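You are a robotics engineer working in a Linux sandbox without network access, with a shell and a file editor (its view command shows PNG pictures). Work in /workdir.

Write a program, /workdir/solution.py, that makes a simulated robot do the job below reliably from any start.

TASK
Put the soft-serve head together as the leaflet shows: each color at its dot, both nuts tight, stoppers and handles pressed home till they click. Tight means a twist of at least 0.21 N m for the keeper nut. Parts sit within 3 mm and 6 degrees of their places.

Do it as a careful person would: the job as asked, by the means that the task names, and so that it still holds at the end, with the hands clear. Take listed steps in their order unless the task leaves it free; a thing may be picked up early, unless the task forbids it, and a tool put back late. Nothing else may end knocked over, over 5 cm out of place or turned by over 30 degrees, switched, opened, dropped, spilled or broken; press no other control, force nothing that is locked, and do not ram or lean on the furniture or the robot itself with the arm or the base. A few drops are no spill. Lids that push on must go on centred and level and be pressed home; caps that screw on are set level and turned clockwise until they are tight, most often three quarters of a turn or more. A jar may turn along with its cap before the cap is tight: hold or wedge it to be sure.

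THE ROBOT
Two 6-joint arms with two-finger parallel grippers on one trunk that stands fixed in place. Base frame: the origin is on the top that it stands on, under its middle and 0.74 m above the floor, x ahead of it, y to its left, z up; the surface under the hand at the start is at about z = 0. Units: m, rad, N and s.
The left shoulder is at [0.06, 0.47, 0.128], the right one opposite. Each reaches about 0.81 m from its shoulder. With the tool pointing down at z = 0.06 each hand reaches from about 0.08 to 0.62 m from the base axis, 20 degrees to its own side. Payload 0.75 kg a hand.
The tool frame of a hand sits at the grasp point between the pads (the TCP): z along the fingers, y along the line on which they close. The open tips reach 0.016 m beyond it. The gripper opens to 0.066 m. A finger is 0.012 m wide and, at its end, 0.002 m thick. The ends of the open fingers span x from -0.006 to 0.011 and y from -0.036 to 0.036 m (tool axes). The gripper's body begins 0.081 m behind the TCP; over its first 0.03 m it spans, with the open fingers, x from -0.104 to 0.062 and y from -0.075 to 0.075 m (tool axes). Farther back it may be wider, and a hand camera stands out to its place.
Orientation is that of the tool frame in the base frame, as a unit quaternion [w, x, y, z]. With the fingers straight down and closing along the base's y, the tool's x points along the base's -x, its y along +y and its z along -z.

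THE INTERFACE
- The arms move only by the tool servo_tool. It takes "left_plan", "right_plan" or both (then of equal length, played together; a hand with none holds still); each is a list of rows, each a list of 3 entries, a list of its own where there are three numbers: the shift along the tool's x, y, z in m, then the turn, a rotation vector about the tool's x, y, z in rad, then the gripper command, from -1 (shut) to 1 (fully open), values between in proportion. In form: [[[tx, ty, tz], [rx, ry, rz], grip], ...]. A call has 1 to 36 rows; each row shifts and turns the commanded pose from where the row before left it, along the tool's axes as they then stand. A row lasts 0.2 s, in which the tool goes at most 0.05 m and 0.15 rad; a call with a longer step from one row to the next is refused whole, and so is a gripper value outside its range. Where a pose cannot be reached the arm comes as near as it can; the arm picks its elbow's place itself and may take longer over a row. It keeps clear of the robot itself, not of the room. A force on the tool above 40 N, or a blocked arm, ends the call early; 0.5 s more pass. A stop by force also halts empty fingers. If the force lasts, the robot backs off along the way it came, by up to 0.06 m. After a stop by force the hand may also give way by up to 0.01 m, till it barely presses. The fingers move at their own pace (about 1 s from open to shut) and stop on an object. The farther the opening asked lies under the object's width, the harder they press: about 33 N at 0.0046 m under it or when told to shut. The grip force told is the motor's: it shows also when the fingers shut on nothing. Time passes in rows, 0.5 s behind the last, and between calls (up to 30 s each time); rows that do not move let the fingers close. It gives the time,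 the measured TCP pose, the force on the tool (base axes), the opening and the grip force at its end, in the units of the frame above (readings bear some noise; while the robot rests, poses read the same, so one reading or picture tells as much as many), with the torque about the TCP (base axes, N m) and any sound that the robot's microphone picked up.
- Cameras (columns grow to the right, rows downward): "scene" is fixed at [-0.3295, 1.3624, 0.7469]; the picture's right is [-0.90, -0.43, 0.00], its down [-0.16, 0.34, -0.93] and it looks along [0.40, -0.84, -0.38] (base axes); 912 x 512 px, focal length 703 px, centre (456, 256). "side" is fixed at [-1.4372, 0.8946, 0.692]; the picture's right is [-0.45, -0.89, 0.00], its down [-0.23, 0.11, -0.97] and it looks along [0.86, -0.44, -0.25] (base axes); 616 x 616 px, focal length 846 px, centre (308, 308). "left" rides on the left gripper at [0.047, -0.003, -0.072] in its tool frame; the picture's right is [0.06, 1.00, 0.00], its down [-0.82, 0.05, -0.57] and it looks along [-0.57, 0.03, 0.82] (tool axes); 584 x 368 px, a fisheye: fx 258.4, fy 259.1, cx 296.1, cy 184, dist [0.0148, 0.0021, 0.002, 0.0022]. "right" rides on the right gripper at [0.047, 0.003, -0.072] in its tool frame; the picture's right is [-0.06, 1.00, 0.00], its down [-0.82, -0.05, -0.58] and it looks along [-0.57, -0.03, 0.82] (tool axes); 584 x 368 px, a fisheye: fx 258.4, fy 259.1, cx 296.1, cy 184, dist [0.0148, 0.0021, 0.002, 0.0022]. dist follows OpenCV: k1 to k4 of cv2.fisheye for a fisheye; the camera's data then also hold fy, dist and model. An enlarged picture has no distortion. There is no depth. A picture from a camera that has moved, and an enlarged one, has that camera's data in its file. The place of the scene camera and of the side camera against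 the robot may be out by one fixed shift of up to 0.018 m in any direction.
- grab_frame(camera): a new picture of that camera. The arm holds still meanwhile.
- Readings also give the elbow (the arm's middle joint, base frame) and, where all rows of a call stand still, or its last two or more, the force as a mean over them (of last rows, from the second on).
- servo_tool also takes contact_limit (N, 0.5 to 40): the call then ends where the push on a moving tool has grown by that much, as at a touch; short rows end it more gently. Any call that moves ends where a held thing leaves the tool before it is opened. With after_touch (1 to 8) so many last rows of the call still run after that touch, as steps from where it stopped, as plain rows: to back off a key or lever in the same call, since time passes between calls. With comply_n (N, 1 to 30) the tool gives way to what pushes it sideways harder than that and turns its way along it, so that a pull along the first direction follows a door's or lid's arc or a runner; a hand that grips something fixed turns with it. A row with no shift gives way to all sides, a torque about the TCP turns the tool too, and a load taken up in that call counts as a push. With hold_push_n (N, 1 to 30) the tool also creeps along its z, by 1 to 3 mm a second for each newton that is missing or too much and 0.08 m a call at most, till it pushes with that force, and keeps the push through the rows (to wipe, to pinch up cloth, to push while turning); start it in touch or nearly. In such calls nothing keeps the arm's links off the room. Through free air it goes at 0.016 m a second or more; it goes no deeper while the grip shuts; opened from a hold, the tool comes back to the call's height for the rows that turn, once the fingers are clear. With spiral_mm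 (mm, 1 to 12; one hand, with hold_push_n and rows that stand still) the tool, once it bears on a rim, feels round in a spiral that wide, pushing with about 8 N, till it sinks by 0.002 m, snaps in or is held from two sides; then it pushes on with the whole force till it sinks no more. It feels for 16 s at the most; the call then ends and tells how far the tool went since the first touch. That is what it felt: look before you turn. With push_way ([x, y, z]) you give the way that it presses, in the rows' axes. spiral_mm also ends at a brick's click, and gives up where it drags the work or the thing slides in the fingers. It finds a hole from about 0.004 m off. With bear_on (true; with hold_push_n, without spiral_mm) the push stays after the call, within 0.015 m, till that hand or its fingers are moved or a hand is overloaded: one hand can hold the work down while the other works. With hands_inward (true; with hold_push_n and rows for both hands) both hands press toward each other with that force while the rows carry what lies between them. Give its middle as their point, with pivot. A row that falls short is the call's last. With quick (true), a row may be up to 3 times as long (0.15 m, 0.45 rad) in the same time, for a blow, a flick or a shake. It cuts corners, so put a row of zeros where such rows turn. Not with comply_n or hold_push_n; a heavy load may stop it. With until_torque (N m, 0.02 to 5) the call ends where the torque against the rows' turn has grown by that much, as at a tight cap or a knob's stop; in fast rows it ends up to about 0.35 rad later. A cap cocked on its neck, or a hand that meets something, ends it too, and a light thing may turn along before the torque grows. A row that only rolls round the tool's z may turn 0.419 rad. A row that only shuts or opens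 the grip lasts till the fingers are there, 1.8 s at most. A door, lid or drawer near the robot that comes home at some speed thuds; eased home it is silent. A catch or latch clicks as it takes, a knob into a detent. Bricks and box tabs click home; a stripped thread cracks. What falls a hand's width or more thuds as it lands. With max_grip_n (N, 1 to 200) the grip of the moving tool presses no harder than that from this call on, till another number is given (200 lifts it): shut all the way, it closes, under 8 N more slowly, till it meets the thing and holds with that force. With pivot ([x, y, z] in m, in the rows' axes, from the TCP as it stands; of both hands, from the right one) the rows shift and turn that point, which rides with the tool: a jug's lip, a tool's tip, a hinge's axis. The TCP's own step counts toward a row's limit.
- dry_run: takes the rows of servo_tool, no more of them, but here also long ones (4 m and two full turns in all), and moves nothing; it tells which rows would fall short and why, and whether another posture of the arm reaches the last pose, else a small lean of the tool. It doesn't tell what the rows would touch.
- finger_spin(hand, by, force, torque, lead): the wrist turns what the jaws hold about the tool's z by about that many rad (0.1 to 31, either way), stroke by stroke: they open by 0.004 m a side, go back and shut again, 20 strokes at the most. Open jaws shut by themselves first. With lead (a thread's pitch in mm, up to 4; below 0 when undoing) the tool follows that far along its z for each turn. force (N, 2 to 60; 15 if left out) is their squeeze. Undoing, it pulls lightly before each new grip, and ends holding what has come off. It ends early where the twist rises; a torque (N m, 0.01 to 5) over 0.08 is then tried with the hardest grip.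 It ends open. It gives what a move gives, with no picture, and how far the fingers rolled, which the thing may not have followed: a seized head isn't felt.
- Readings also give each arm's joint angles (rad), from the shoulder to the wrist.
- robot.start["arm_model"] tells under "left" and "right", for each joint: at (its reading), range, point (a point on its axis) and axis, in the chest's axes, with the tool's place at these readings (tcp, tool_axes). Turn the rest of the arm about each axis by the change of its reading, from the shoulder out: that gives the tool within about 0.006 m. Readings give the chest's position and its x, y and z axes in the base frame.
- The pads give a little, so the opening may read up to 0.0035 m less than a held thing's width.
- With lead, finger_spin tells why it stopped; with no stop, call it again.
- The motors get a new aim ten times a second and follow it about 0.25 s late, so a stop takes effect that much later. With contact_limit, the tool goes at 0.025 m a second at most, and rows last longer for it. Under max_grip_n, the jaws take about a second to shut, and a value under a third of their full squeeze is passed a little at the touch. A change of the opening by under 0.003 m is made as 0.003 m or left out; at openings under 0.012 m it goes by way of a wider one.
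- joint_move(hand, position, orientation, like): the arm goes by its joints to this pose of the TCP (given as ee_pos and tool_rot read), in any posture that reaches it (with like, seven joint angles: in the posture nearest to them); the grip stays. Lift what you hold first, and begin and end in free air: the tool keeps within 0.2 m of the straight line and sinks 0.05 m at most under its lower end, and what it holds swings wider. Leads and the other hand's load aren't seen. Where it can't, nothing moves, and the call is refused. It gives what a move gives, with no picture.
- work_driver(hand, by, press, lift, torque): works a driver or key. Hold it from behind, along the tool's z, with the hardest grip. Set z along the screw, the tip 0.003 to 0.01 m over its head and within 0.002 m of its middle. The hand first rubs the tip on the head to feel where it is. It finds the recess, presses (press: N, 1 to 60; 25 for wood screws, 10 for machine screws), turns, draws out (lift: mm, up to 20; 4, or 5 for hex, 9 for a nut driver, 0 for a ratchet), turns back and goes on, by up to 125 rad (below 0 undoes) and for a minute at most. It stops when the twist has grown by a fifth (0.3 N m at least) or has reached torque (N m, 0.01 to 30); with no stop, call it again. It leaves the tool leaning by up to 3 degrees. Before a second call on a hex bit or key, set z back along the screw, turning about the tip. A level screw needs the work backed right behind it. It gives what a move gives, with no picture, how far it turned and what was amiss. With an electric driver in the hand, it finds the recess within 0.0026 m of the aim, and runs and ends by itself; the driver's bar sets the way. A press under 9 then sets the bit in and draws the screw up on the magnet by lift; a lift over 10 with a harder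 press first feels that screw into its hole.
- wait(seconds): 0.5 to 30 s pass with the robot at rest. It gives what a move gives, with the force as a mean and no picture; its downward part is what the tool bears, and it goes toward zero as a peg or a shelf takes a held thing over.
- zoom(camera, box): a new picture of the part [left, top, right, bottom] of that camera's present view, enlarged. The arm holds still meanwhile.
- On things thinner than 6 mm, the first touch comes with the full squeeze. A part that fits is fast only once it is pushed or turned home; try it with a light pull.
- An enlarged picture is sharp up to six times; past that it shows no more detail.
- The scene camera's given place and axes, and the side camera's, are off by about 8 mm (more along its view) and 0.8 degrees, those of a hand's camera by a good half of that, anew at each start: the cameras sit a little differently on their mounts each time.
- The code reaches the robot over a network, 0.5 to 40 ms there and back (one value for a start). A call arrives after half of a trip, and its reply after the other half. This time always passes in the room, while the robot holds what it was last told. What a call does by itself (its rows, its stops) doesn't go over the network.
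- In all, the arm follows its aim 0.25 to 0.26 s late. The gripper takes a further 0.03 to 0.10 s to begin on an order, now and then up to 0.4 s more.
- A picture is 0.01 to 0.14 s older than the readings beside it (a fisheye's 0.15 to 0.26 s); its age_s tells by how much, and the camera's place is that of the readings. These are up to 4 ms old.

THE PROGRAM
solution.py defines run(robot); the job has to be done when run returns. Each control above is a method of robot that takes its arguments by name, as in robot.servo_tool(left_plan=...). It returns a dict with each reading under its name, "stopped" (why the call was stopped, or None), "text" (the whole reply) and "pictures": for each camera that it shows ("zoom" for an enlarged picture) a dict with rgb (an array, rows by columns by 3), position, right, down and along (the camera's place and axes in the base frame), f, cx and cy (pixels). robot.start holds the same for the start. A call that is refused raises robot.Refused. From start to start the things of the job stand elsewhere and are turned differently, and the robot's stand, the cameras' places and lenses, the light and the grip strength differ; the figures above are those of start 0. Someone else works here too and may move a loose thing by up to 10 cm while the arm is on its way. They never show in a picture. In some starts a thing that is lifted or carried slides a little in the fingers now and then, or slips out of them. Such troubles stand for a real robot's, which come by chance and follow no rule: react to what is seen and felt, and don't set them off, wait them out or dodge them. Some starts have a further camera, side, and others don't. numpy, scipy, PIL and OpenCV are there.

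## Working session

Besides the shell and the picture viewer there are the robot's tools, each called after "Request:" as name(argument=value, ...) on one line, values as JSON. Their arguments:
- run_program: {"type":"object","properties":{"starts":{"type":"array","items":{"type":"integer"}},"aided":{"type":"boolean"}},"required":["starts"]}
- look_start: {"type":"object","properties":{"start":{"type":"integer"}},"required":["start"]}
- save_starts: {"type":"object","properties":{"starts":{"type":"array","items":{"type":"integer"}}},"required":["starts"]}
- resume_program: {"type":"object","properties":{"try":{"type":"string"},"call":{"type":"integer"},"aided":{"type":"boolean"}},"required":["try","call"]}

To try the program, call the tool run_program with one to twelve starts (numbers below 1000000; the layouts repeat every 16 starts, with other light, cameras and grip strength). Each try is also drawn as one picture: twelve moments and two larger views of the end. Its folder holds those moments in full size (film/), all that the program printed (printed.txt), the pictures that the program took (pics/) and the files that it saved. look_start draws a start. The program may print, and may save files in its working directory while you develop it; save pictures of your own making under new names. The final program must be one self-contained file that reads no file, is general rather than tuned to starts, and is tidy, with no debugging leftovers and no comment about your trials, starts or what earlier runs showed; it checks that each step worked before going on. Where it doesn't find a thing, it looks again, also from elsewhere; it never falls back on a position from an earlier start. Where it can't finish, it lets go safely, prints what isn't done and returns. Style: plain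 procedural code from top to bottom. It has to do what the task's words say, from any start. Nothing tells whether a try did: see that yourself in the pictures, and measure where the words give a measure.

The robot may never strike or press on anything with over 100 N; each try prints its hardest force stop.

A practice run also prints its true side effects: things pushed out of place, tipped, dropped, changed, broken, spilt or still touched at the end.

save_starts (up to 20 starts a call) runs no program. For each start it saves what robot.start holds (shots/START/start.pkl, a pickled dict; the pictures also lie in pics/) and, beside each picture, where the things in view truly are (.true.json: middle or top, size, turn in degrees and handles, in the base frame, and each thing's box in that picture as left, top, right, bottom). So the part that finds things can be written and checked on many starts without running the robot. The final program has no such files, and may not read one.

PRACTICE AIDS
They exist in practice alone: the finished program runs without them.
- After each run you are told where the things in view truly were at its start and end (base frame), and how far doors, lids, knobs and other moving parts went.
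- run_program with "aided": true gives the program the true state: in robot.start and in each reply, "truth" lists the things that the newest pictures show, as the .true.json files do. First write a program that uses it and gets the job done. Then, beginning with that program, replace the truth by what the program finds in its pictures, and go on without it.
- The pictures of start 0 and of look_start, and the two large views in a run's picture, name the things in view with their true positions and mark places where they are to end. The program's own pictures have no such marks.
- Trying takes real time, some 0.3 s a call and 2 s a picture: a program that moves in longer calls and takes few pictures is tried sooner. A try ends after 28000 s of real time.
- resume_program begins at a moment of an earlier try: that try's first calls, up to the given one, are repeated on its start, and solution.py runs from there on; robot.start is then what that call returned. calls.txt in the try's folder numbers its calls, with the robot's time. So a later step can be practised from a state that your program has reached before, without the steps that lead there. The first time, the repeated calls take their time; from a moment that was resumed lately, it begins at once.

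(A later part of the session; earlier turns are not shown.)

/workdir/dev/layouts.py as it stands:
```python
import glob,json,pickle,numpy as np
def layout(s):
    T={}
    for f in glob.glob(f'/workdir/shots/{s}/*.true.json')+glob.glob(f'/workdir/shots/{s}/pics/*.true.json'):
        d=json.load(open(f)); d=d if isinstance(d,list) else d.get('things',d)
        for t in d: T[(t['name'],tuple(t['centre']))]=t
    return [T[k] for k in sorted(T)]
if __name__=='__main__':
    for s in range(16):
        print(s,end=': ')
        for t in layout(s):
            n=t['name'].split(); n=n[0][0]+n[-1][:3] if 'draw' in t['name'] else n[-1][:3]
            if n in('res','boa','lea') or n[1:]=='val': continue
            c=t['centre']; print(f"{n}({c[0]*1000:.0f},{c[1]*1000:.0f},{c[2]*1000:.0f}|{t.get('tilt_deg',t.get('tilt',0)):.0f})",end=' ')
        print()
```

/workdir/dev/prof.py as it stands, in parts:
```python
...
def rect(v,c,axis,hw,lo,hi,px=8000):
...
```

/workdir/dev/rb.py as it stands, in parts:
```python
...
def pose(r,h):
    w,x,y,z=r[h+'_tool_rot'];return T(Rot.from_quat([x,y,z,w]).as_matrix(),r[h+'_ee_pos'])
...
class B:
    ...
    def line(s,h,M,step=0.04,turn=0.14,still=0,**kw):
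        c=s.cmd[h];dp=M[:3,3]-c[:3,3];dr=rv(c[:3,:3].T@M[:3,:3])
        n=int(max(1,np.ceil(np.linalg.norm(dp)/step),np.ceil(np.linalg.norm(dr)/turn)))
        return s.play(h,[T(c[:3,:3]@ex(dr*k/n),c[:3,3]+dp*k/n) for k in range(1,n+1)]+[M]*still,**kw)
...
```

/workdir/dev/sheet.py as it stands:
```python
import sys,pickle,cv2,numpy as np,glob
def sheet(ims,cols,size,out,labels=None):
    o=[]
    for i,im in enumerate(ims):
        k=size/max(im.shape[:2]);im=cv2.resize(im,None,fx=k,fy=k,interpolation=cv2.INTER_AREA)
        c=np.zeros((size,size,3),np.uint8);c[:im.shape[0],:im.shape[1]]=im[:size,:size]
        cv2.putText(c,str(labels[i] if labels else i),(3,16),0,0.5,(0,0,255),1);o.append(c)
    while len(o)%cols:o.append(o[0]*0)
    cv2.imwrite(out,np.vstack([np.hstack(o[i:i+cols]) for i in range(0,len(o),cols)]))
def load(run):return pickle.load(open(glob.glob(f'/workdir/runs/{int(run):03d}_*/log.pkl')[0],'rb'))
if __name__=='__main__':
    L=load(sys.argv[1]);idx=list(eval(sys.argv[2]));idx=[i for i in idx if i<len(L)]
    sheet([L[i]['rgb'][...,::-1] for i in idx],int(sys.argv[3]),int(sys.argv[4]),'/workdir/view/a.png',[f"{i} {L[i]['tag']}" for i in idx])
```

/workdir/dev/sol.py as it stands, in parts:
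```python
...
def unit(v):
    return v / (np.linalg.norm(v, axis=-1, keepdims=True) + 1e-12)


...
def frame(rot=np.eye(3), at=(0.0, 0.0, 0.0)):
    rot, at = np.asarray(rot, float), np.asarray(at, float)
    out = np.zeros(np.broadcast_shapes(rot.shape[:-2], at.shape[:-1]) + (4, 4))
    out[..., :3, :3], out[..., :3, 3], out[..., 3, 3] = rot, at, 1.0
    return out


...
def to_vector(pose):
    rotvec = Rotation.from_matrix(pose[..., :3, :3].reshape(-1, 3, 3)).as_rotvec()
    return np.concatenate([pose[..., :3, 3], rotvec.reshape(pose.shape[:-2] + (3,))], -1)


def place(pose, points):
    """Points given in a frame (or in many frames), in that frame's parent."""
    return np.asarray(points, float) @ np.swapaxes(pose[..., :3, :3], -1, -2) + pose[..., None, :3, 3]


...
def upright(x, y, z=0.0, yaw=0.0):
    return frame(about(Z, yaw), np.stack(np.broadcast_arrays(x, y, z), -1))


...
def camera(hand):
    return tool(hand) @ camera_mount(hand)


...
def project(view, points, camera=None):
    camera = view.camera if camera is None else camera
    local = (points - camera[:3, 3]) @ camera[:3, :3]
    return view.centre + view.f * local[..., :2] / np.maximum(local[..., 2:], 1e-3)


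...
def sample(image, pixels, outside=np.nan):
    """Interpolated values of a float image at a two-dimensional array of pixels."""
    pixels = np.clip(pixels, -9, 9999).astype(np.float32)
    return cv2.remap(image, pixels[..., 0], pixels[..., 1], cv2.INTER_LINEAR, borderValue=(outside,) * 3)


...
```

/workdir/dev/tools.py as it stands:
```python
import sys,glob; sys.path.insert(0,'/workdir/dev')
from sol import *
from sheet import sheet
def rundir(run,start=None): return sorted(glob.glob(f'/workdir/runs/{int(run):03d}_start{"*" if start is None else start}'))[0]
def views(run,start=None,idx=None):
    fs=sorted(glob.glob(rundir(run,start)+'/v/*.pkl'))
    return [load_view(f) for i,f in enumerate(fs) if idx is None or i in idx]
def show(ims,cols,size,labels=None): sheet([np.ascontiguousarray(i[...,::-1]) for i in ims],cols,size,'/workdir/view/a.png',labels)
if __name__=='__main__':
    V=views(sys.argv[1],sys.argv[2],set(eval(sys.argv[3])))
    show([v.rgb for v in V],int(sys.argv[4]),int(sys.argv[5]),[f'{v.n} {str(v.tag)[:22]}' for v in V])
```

View /workdir/runs/008_start6/film.png

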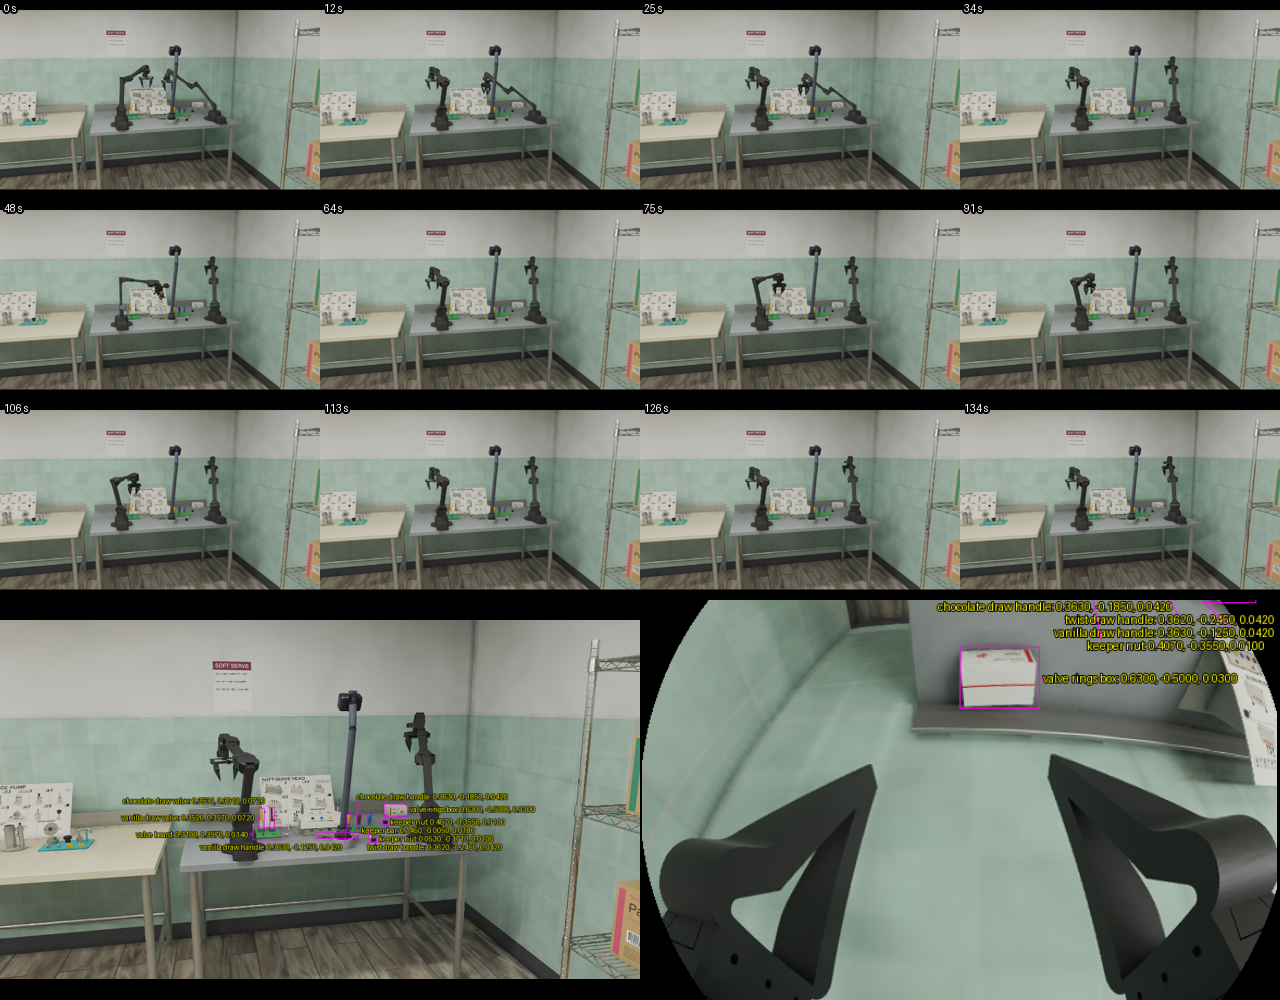

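```bash
cd /workdir/dev; python3 - <<'E'
import pickle,glob,numpy as np
np.set_printoptions(precision=2,suppress=True)
for f in sorted(glob.glob('/workdir/shots/*/start.pkl'),key=lambda f:int(f.split('/')[-2])):
    st=pickle.load(open(f,'rb')); print(f.split('/')[-2],np.array(st['left_joint angles']),np.array(st['right_joint angles']),np.array(st['left_ee_pos']),np.array(st['right_ee_pos']))
E
cut -c1-200 ../runs/008_start6/pics/000_right.json | head -8 | tr '\n' ' '; echo; cut -c1-200 ../runs/009_start6/pics/000_right.json | head -8| tr '\n' ' '
```

```text
0 [1.05 0.35 0.   0.82 0.   1.99 1.05] [1.05 0.29 0.   0.99 0.   1.88 1.05] [0.27 0.09 0.31] [ 0.27 -0.1   0.29]
1 [ 0.85 -0.08  0.    1.35  0.    1.89  0.85] [ 0.   -0.33  0.    1.59 -0.    1.9  -0.  ] [0.27 0.23 0.32] [ 0.3  -0.47  0.33]
2 [0.86 0.   0.   1.37 0.   1.78 0.85] [1.06 0.42 0.   0.79 0.   1.95 1.06] [0.29 0.2  0.29] [ 0.28 -0.07  0.29]
3 [1.06 0.35 0.   0.89 0.   1.92 1.05] [1.05 0.25 0.   1.05 0.   1.86 1.04] [0.28 0.09 0.29] [ 0.27 -0.11  0.29]
4 [0.89 0.2  0.   1.11 0.   1.84 0.88] [0.89 0.21 0.   1.1  0.   1.85 0.88] [0.32 0.16 0.29] [ 0.32 -0.15  0.29]
5 [ 0.65 -0.09  0.    1.48  0.    1.77  0.65] [ 0.   -0.33  0.    1.59 -0.    1.9   0.  ] [0.32 0.27 0.29] [ 0.3  -0.47  0.33]
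6 [0.86 0.08 0.   1.13 0.   1.94 0.86] [1.09 0.73 0.   0.24 0.   2.19 1.08] [0.3  0.19 0.33] [ 0.29 -0.04  0.28]
7 [0.88 0.17 0.   1.15 0.   1.83 0.88] [1.05 0.28 0.   1.   0.   1.87 1.05] [0.31 0.16 0.29] [ 0.27 -0.1   0.29]
8 [1.07 0.46 0.   0.72 0.   1.98 1.06] [ 0.86 -0.04  0.    1.41  0.    1.77  0.85] [0.28 0.07 0.29] [ 0.28 -0.21  0.29]
9 [1.07 0.49 0.   0.67 0.   2.   1.07] [0.86 0.02 0.   1.35 0.   1.78 0.86] [0.28 0.06 0.29] [ 0.29 -0.2   0.29]
10 [-0.   -0.05  0.    1.45  0.    1.76 -0.01] [ 0.64 -0.16  0.    1.56  0.    1.76  0.64] [0.4  0.47 0.28] [ 0.3  -0.29  0.29]
11 [1.05 0.22 0.   1.09 0.   1.85 1.04] [0.9  0.26 0.   1.03 0.   1.87 0.89] [0.27 0.11 0.29] [ 0.32 -0.14  0.29]
12 [1.08 0.55 0.   0.56 0.   2.04 1.07] [ 0.65 -0.1   0.    1.49  0.    1.77  0.65] [0.28 0.05 0.29] [ 0.32 -0.27  0.29]
13 [0.87 0.09 0.   1.27 0.   1.8  0.87] [1.06 0.41 0.   0.79 0.   1.95 1.06] [0.3  0.18 0.29] [ 0.28 -0.07  0.29]
14 [0.89 0.23 0.   1.07 0.   1.85 0.89] [1.06 0.37 0.   0.87 0.   1.92 1.06] [0.32 0.15 0.29] [ 0.28 -0.08  0.29]
15 [1.06 0.33 0.   0.93 0.   1.9  1.05] [1.06 0.41 0.   0.72 0.   2.03 1.06] [0.27 0.09 0.29] [ 0.28 -0.08  0.31]
{"position": [0.24, -0.0351, 0.3568], "right": [0.0569, 0.9983, -0.0143], "down": [0.8214, -0.0387, 0.5691], "along": [0.5675, -0.0441, -0.8222], "f": 258.4, "cx": 296.1, "cy": 184.0, "fy": 259.1, "di 
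{"position": [0.24, -0.0351, 0.3568], "right": [0.0569, 0.9983, -0.0143], "down": [0.8214, -0.0387, 0.5691], "along": [0.5675, -0.0441, -0.8222], "f": 258.4, "cx": 296.1, "cy": 184.0, "fy": 259.1, "di 
```

```bash
cd /workdir
cd dev; python3 - <<'E'
from prof import *
def lying(v,c,col,hw,L):
    # direction from colour moments
    a,b=np.meshgrid(np.arange(-.045,.045,.0005),np.arange(-.045,.045,.0005))
    im=sample(v.smooth,project(v,c+np.stack([a,b,0*a],-1)),0); r,g,bl=im.transpose(2,0,1)
    if col=='b':
        m=(bl>r*1.6)&(bl>g*1.1); p=np.stack([a[m],b[m]],1); mu=p.mean(0); w,V=np.linalg.eigh(np.cov(p.T)); d=V[:,1]
        if (((p-mu)@d)**3).mean()>0: d=-d
        c=c+np.r_[mu-d*(mu@d),0]
    else:
        m=(r>g*2)&(r>bl*2); p=np.stack([a[m],b[m]],1); mu=p.mean(0); m2=(im.min(2)>np.median(im.min(2))*1.25); mu2=np.stack([a[m2],b[m2]],1).mean(0); d=unit(mu-mu2); c=c+np.r_[mu-d*(mu@d),0]
    ax=np.r_[d,0]
    return abs(ax@unit(c-v.camera[:3,3])),rect(v,c,ax,hw,-L,L,px=11000)
H=[];S=[]
for s in (0,1,2,3,5,8,11,13,14):
    for v in views(8 if s!=8 else 7,s):
        if isinstance(v.tag,tuple) and 'twist draw handle' in v.tag[0] and v.tag[1][2]<.013: H.append(lying(v,np.array(v.tag[1]),'b',.018,.042))
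        if isinstance(v.tag,tuple) and 'stopper' in v.tag[0] and v.tag[1][2]<.01: S.append(lying(v,np.array(v.tag[1]),'r',.018,.042))
H.sort(key=lambda o:o[0]);S.sort(key=lambda o:o[0]); print([round(o[0],2) for o in H[:2]+S[:2]])
cv2.imwrite('/workdir/view/a.png',np.hstack([o[1] for o in H[:2]+S[:2]])[...,::-1])
E
```

```text
[np.float64(0.07), np.float64(0.07), np.float64(0.0), np.float64(0.05)]
```

View /workdir/view/a.png

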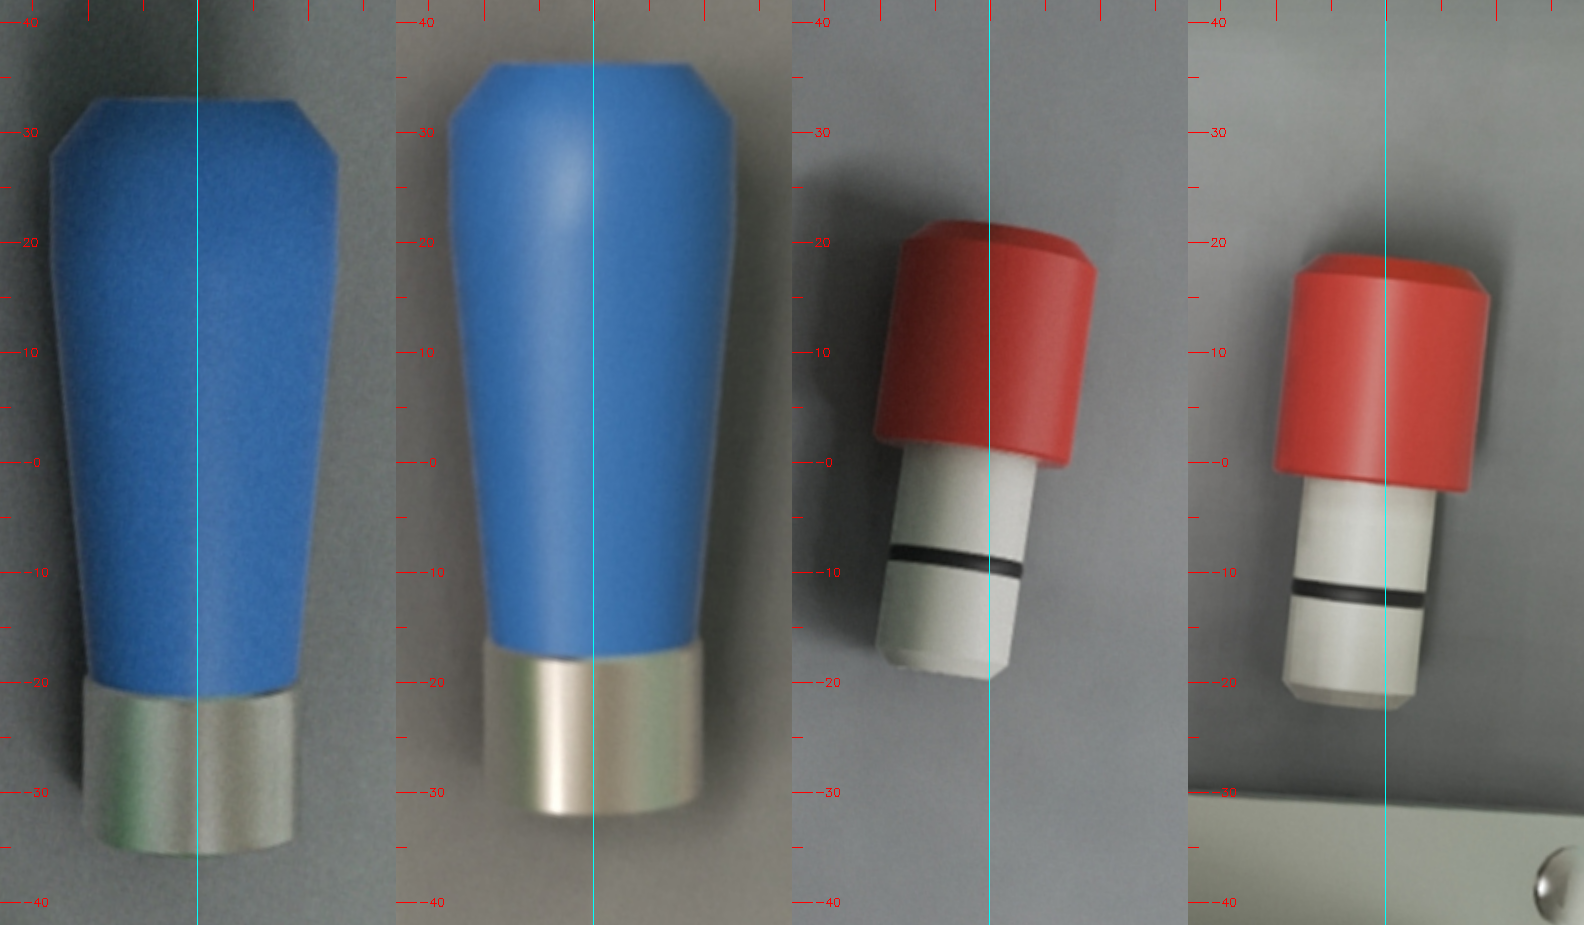

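```bash
cd /workdir/dev; cat >> prof.py <<'E'
def ortho(v,pose,hx,hy,px,step=.005):
    b,a=np.meshgrid(np.arange(hy,-hy,-1/px),np.arange(hx,-hx,-1/px))
    im=sample(v.rgb.astype(np.float32),project(v,place(pose,np.stack([a,b,0*a],-1).reshape(-1,3)).reshape(a.shape+(3,))),0).astype(np.uint8)
    for k in range(-int(hx/step),int(hx/step)+1):
        r=int((hx-k*step)*px); cv2.line(im,(0,r),(14 if k%2==0 else 7,r),(255,0,0),1)
        if k%2==0: cv2.putText(im,f'{k*step*1000:.0f}',(16,r+4),0,.35,(255,0,0),1)
    for k in range(-int(hy/step),int(hy/step)+1):
        r=int((hy-k*step)*px); cv2.line(im,(r,0),(r,14 if k%2==0 else 7),(255,0,0),1)
        if k%2==0: cv2.putText(im,f'{k*step*1000:.0f}',(r-8,26),0,.35,(255,0,0),1)
    return im
E
python3 - <<'E'
from prof import *
from layouts import layout
A=[];B=[]
def face(v,c,hw,px):
    n=unit(v.camera[:3,3]-c); x=unit(np.cross(Z,n)); return ortho(v,frame(np.stack([np.cross(n,x),-x,n],1),c),hw,hw,px)
for v in views(7,8):
    if isinstance(v.tag,tuple) and ('nut' in v.tag[0] and v.tag[1][2]>.012 or 'spring' in v.tag[0] and v.tag[1][2]<.012): A.append(face(v,np.array(v.tag[1]),.025,8000))
for s in (11,10):
  for v in views(8,s):
    if isinstance(v.tag,tuple) and (s==11 and 'spring' in v.tag[0] and v.tag[1][2]<.012 or 'nut' in v.tag[0] and v.tag[1][2]==.013): B.append(face(v,np.array(v.tag[1]),.025,8000))
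    if s==10 and isinstance(v.tag,tuple) and 'bar' in v.tag[0]:
        t=[t for t in layout(10) if t['name']=='keeper bar'][0]; C=ortho(v,upright(*t['centre'][:2],.022,np.radians(t['yaw']+90)),.035,.125,6400)
B=B[:2]+B[-2:]
cv2.imwrite('/workdir/view/a.png',np.vstack([np.hstack(A[:4])[:,:1600],np.hstack(B)[:,:1600],C[:,:1600]])[...,::-1])
E
```

```text
(no output)
```

View /workdir/view/a.png

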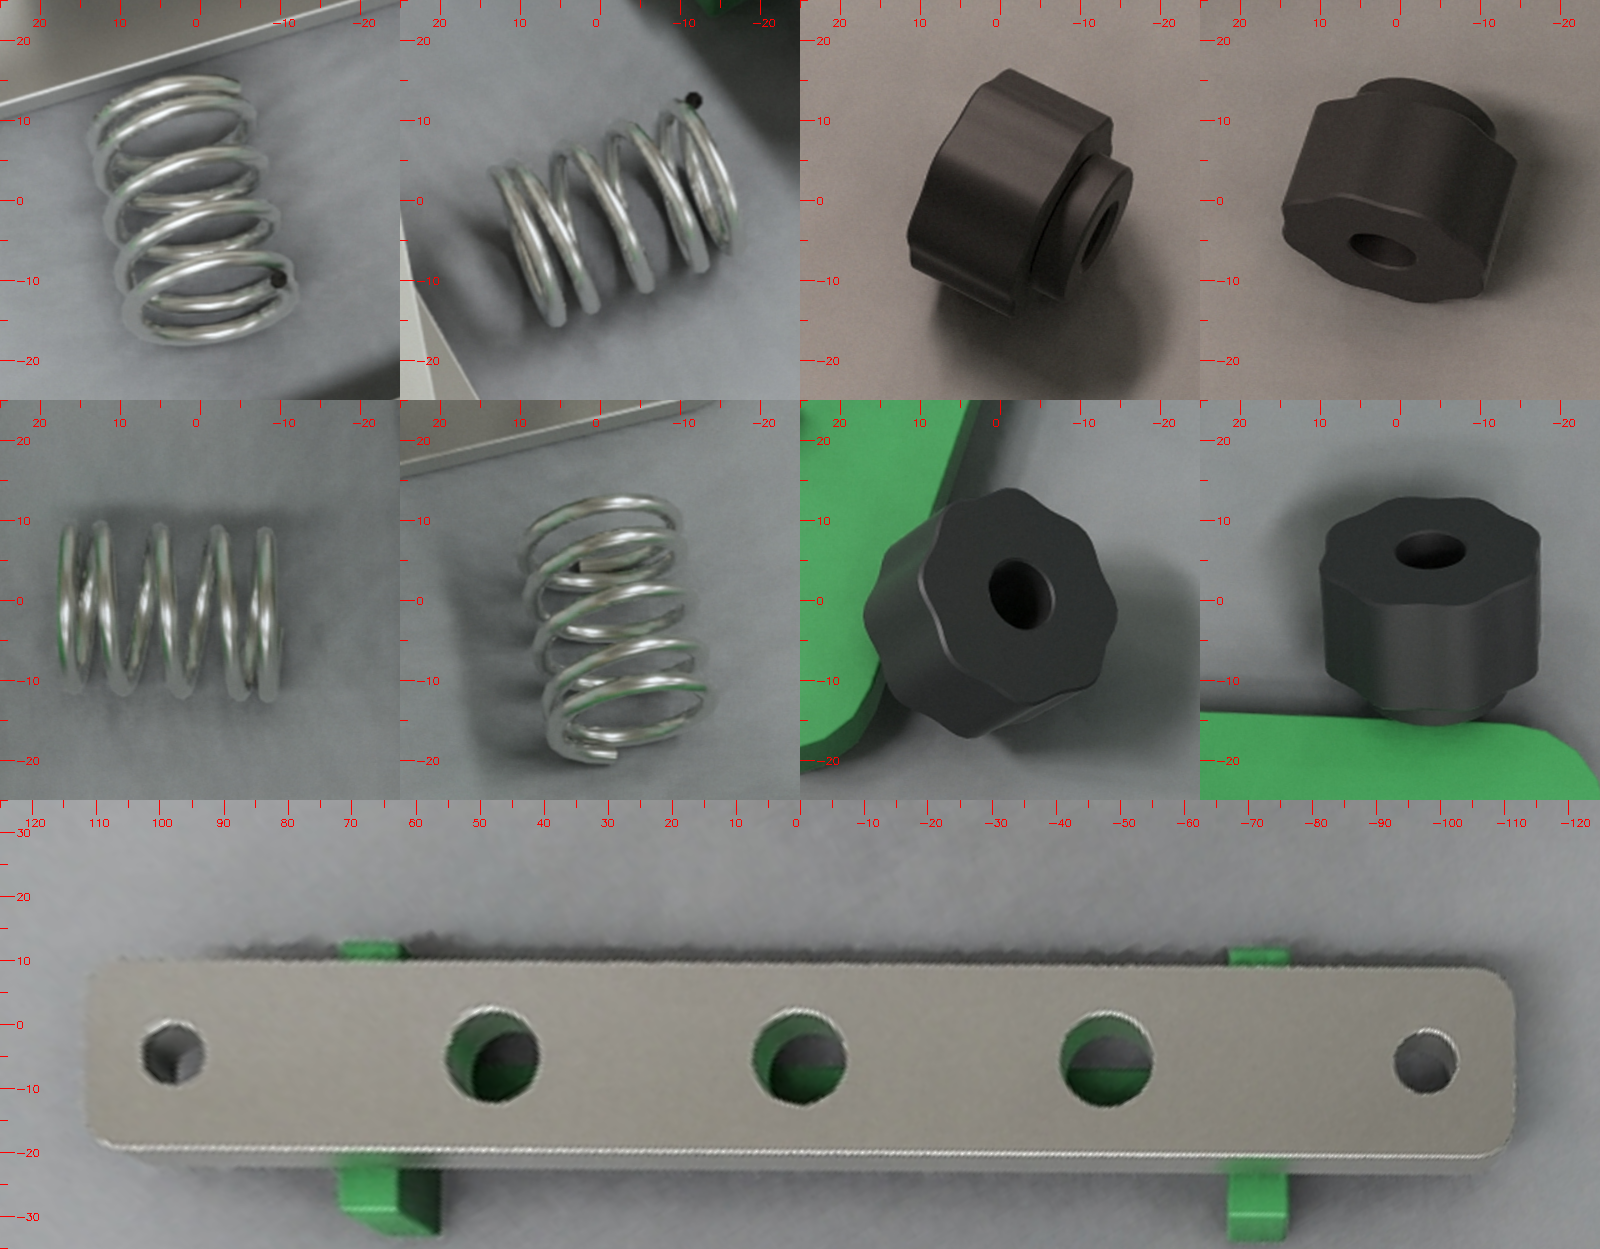

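```bash
cd /workdir/dev; python3 - <<'E'
from prof import *
from layouts import layout
def best(s,name,z,pose=None):
    V=views(8,s); 
    if pose is None:
        t=[t for v in V for t in v.truth if t['name']==name][0]; pose=upright(*t['centre'][:2],z,np.radians(t['yaw']+90)); print(t)
    c=pose[:3,3]
    sc=[(np.abs(project(v,place(pose,[[.09,.1,0],[-.09,.1,0],[.09,-.1,0],[-.09,-.1,0]]))-292).max()>290)*9+np.arccos(unit(v.camera[:3,3]-c)[2]) for v in V]
    return V[np.argmin(sc)],pose
v,p=best(14,'handle board',.008); A=ortho(v,p,.11,.12,3300,.01)
v,p=best(14,'valve board',.008); B=ortho(v,p,.11,.12,3300,.01)
V=views(8,14); H=V[-1].head
C=ortho(V[2],H@upright(.02,0,.003),.11,.16,2475,.01); D=ortho(V[10],H@upright(.02,0,.003),.11,.16,2475,.01)
cv2.imwrite('/workdir/view/a.png',np.vstack([np.hstack([A,B])[:,:1584],np.hstack([C,D])[:,:1584]])[...,::-1])
for s in range(16):
    for t in layout(s):
        if 'leaf' in t['name'] or 'box' in t['name']: print(s,t['centre'],t['size'],t['yaw'],t['tilt'])
E
```

```text
{'name': 'handle board', 'centre': [0.372, -0.3, 0.015], 'size': [0.2, 0.17, 0.029], 'yaw': -103.0, 'tilt': 0, 'foot_top_z': [0.0, 0.029]}
{'name': 'valve board', 'centre': [0.331, 0.243, 0.014], 'size': [0.18, 0.17, 0.028], 'yaw': -82.0, 'tilt': 0, 'foot_top_z': [0.0, 0.028]}
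2 [0.516, -0.075, 0.133] [0.42, 0.193, 0.265] -98.0 0
11 [0.57, -0.078, 0.133] [0.42, 0.193, 0.265] -90.0 0
```

View /workdir/view/a.png

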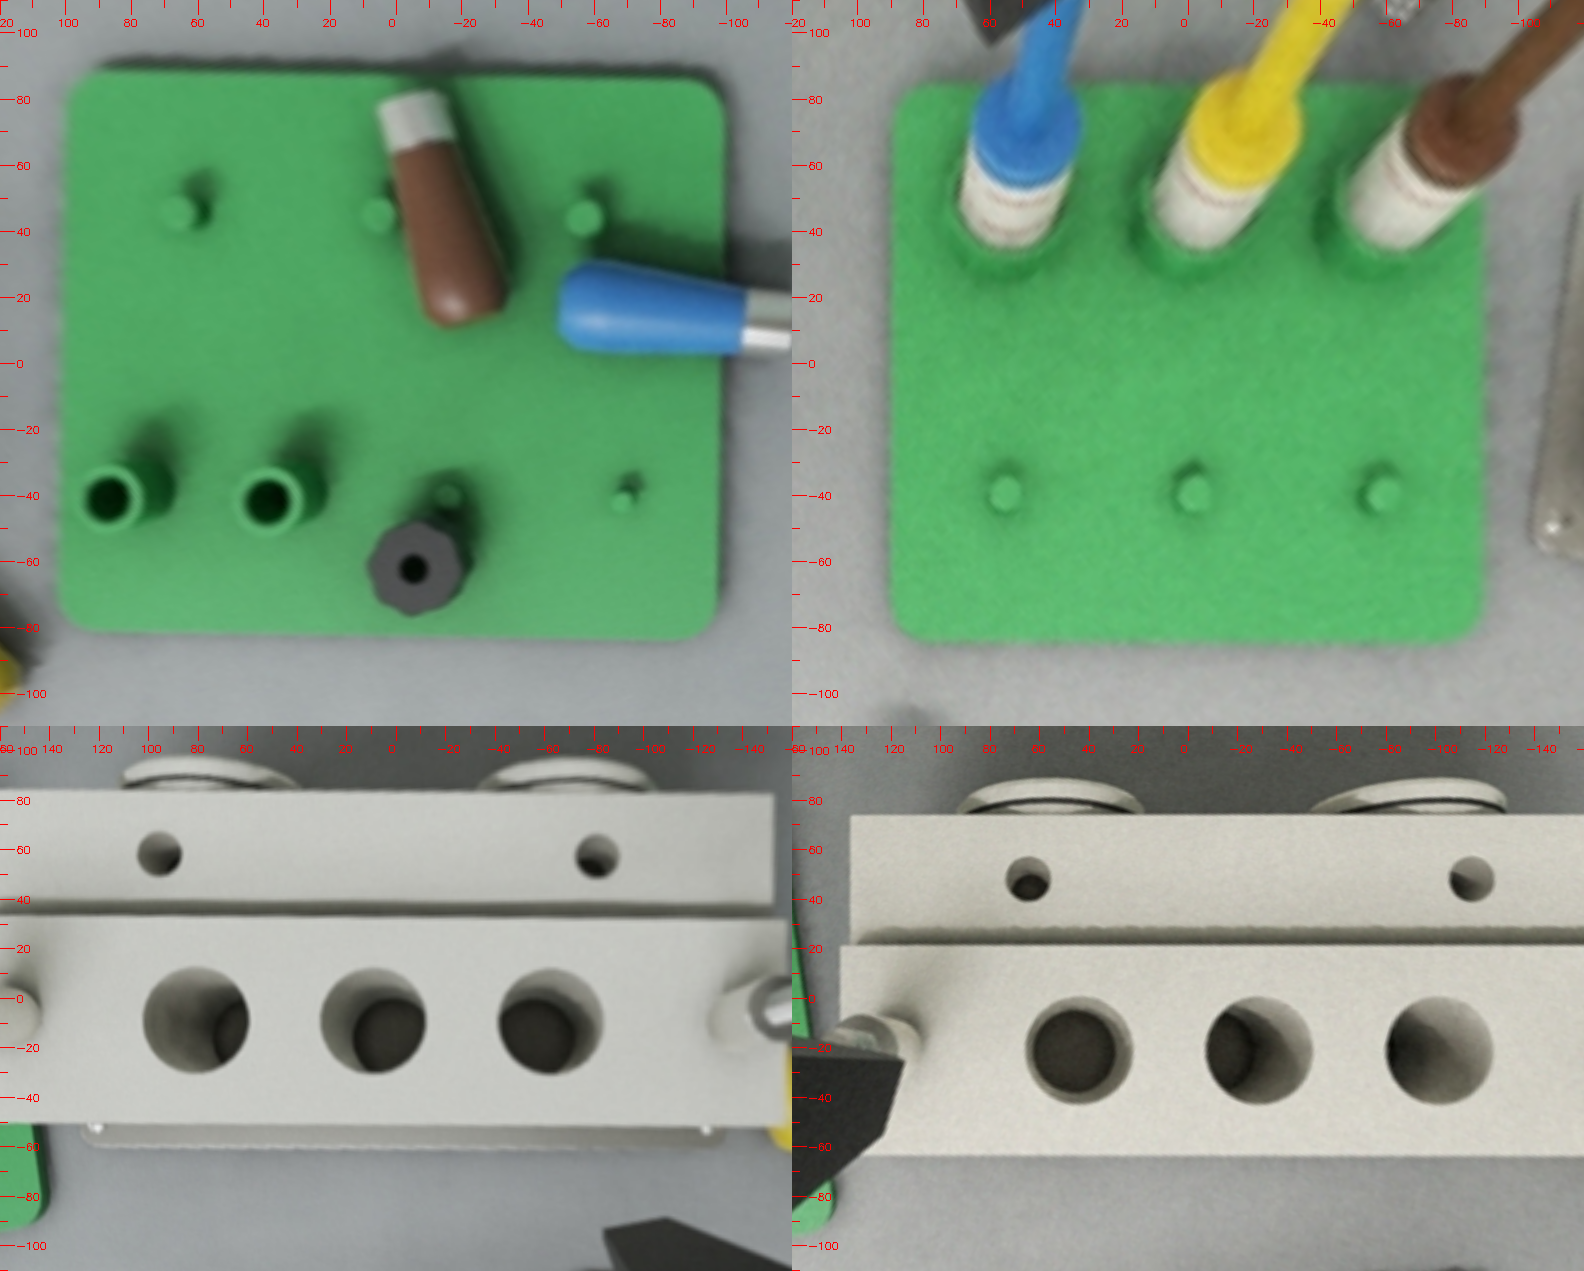

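```bash
cd /workdir/dev; python3 - <<'E'
from prof import *
from layouts import layout
V=[v for v in views(8,2)]
S=[v for v in V if v.tag=='survey']; print([v.n for v in S])
ims=[ortho(v,upright(.35,0.0,0),.35,.55,480,.05) for v in [V[0],V[7],V[8],V[15]]+S]
cv2.imwrite('/workdir/view/a.png',np.vstack([np.hstack(ims[i:i+3]) for i in (0,3,6,9)])[...,::-1]); print(to_vector(V[-1].head))
E
```

```text
[16, 17, 18, 19, 34, 35, 36, 37]
[0.2734 0.0495 0.     0.     0.     0.0018]
```

View /workdir/view/a.png

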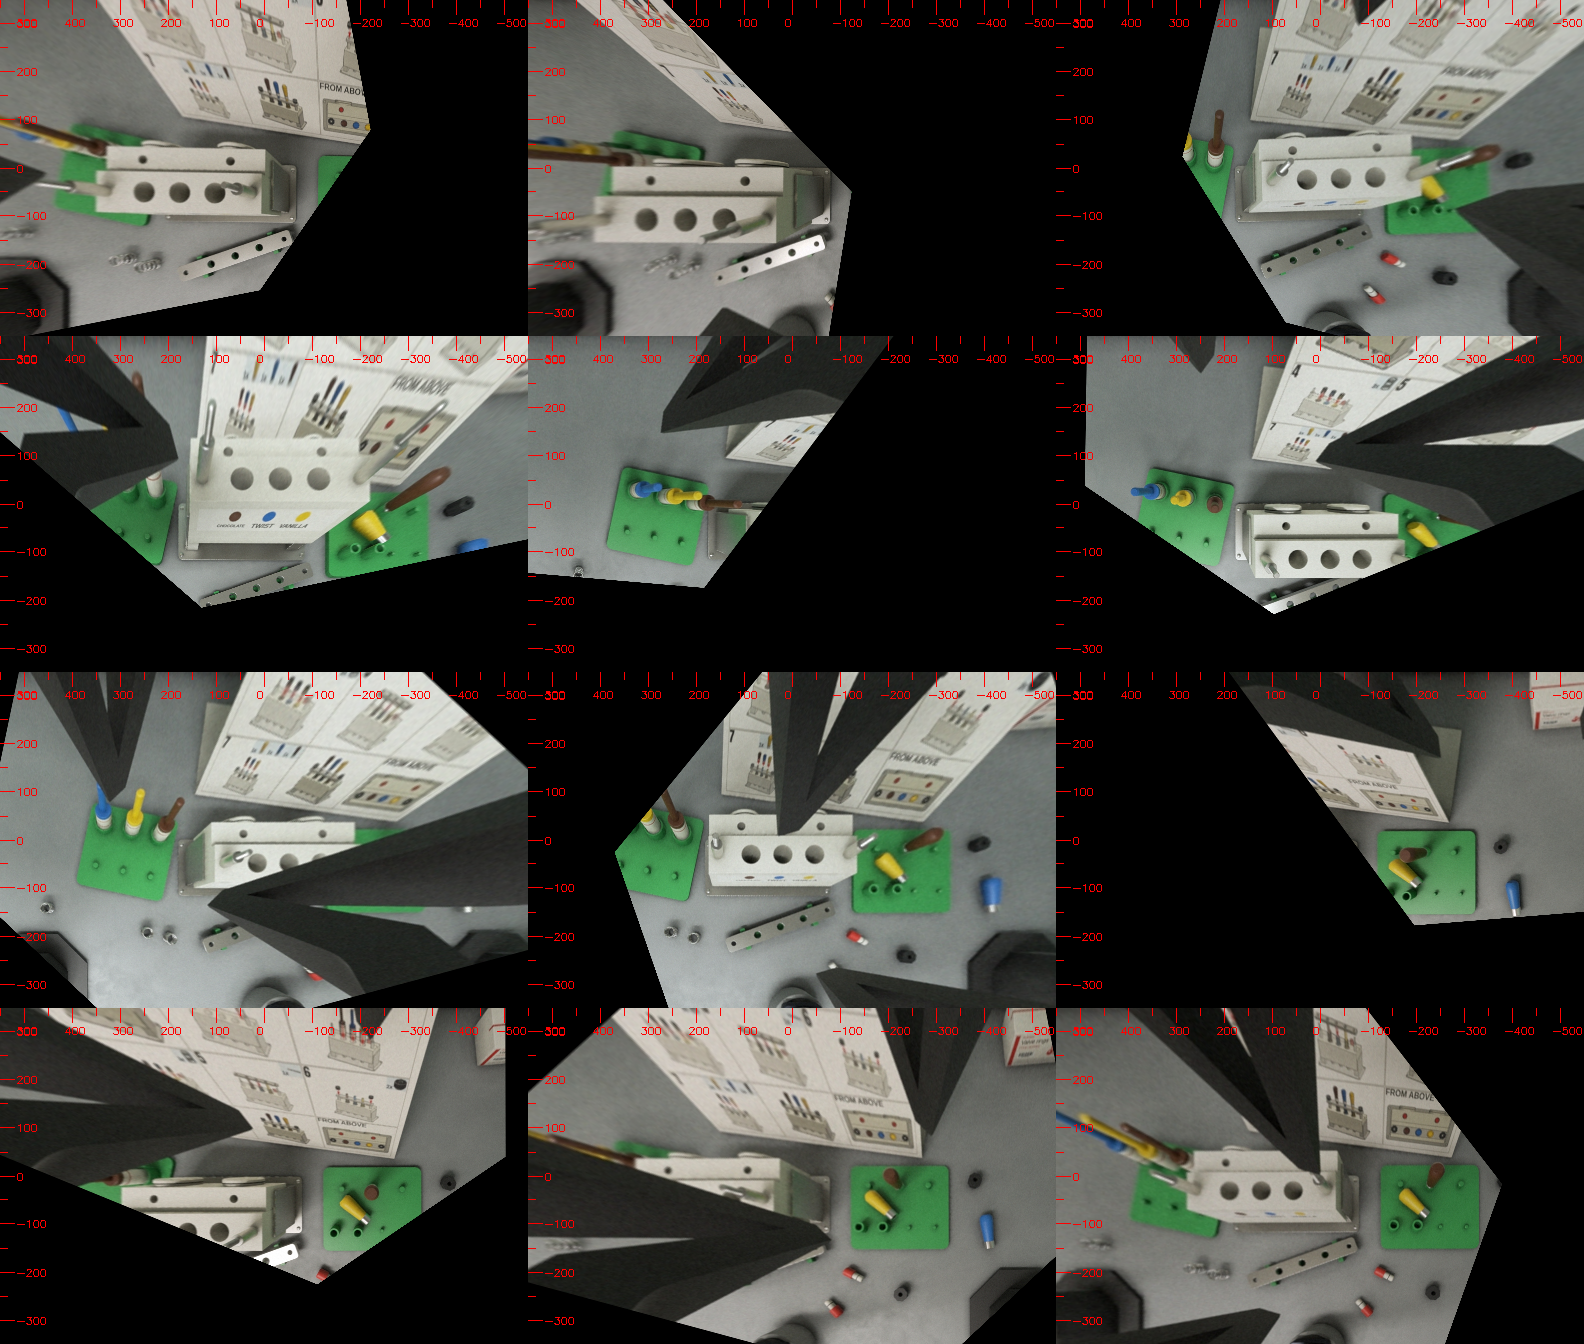

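```bash
cd /workdir/dev; python3 - <<'E'
from sheet import *
ims=[cv2.imread(f'/workdir/shots/{s}/pics/000_scene.png') for s in (1,2,3,4,5,8,11,12,13)]
ims=[cv2.resize(i,(640,int(640*i.shape[0]/i.shape[1]))) for i in ims]
ims=[np.vstack([i,np.zeros((480,640,3),np.uint8)])[:400] for i in ims]
cv2.imwrite('/workdir/view/b.png',np.vstack([np.hstack(ims[i:i+3]) for i in (0,3,6)]))
E
```

```text
(no output)
```

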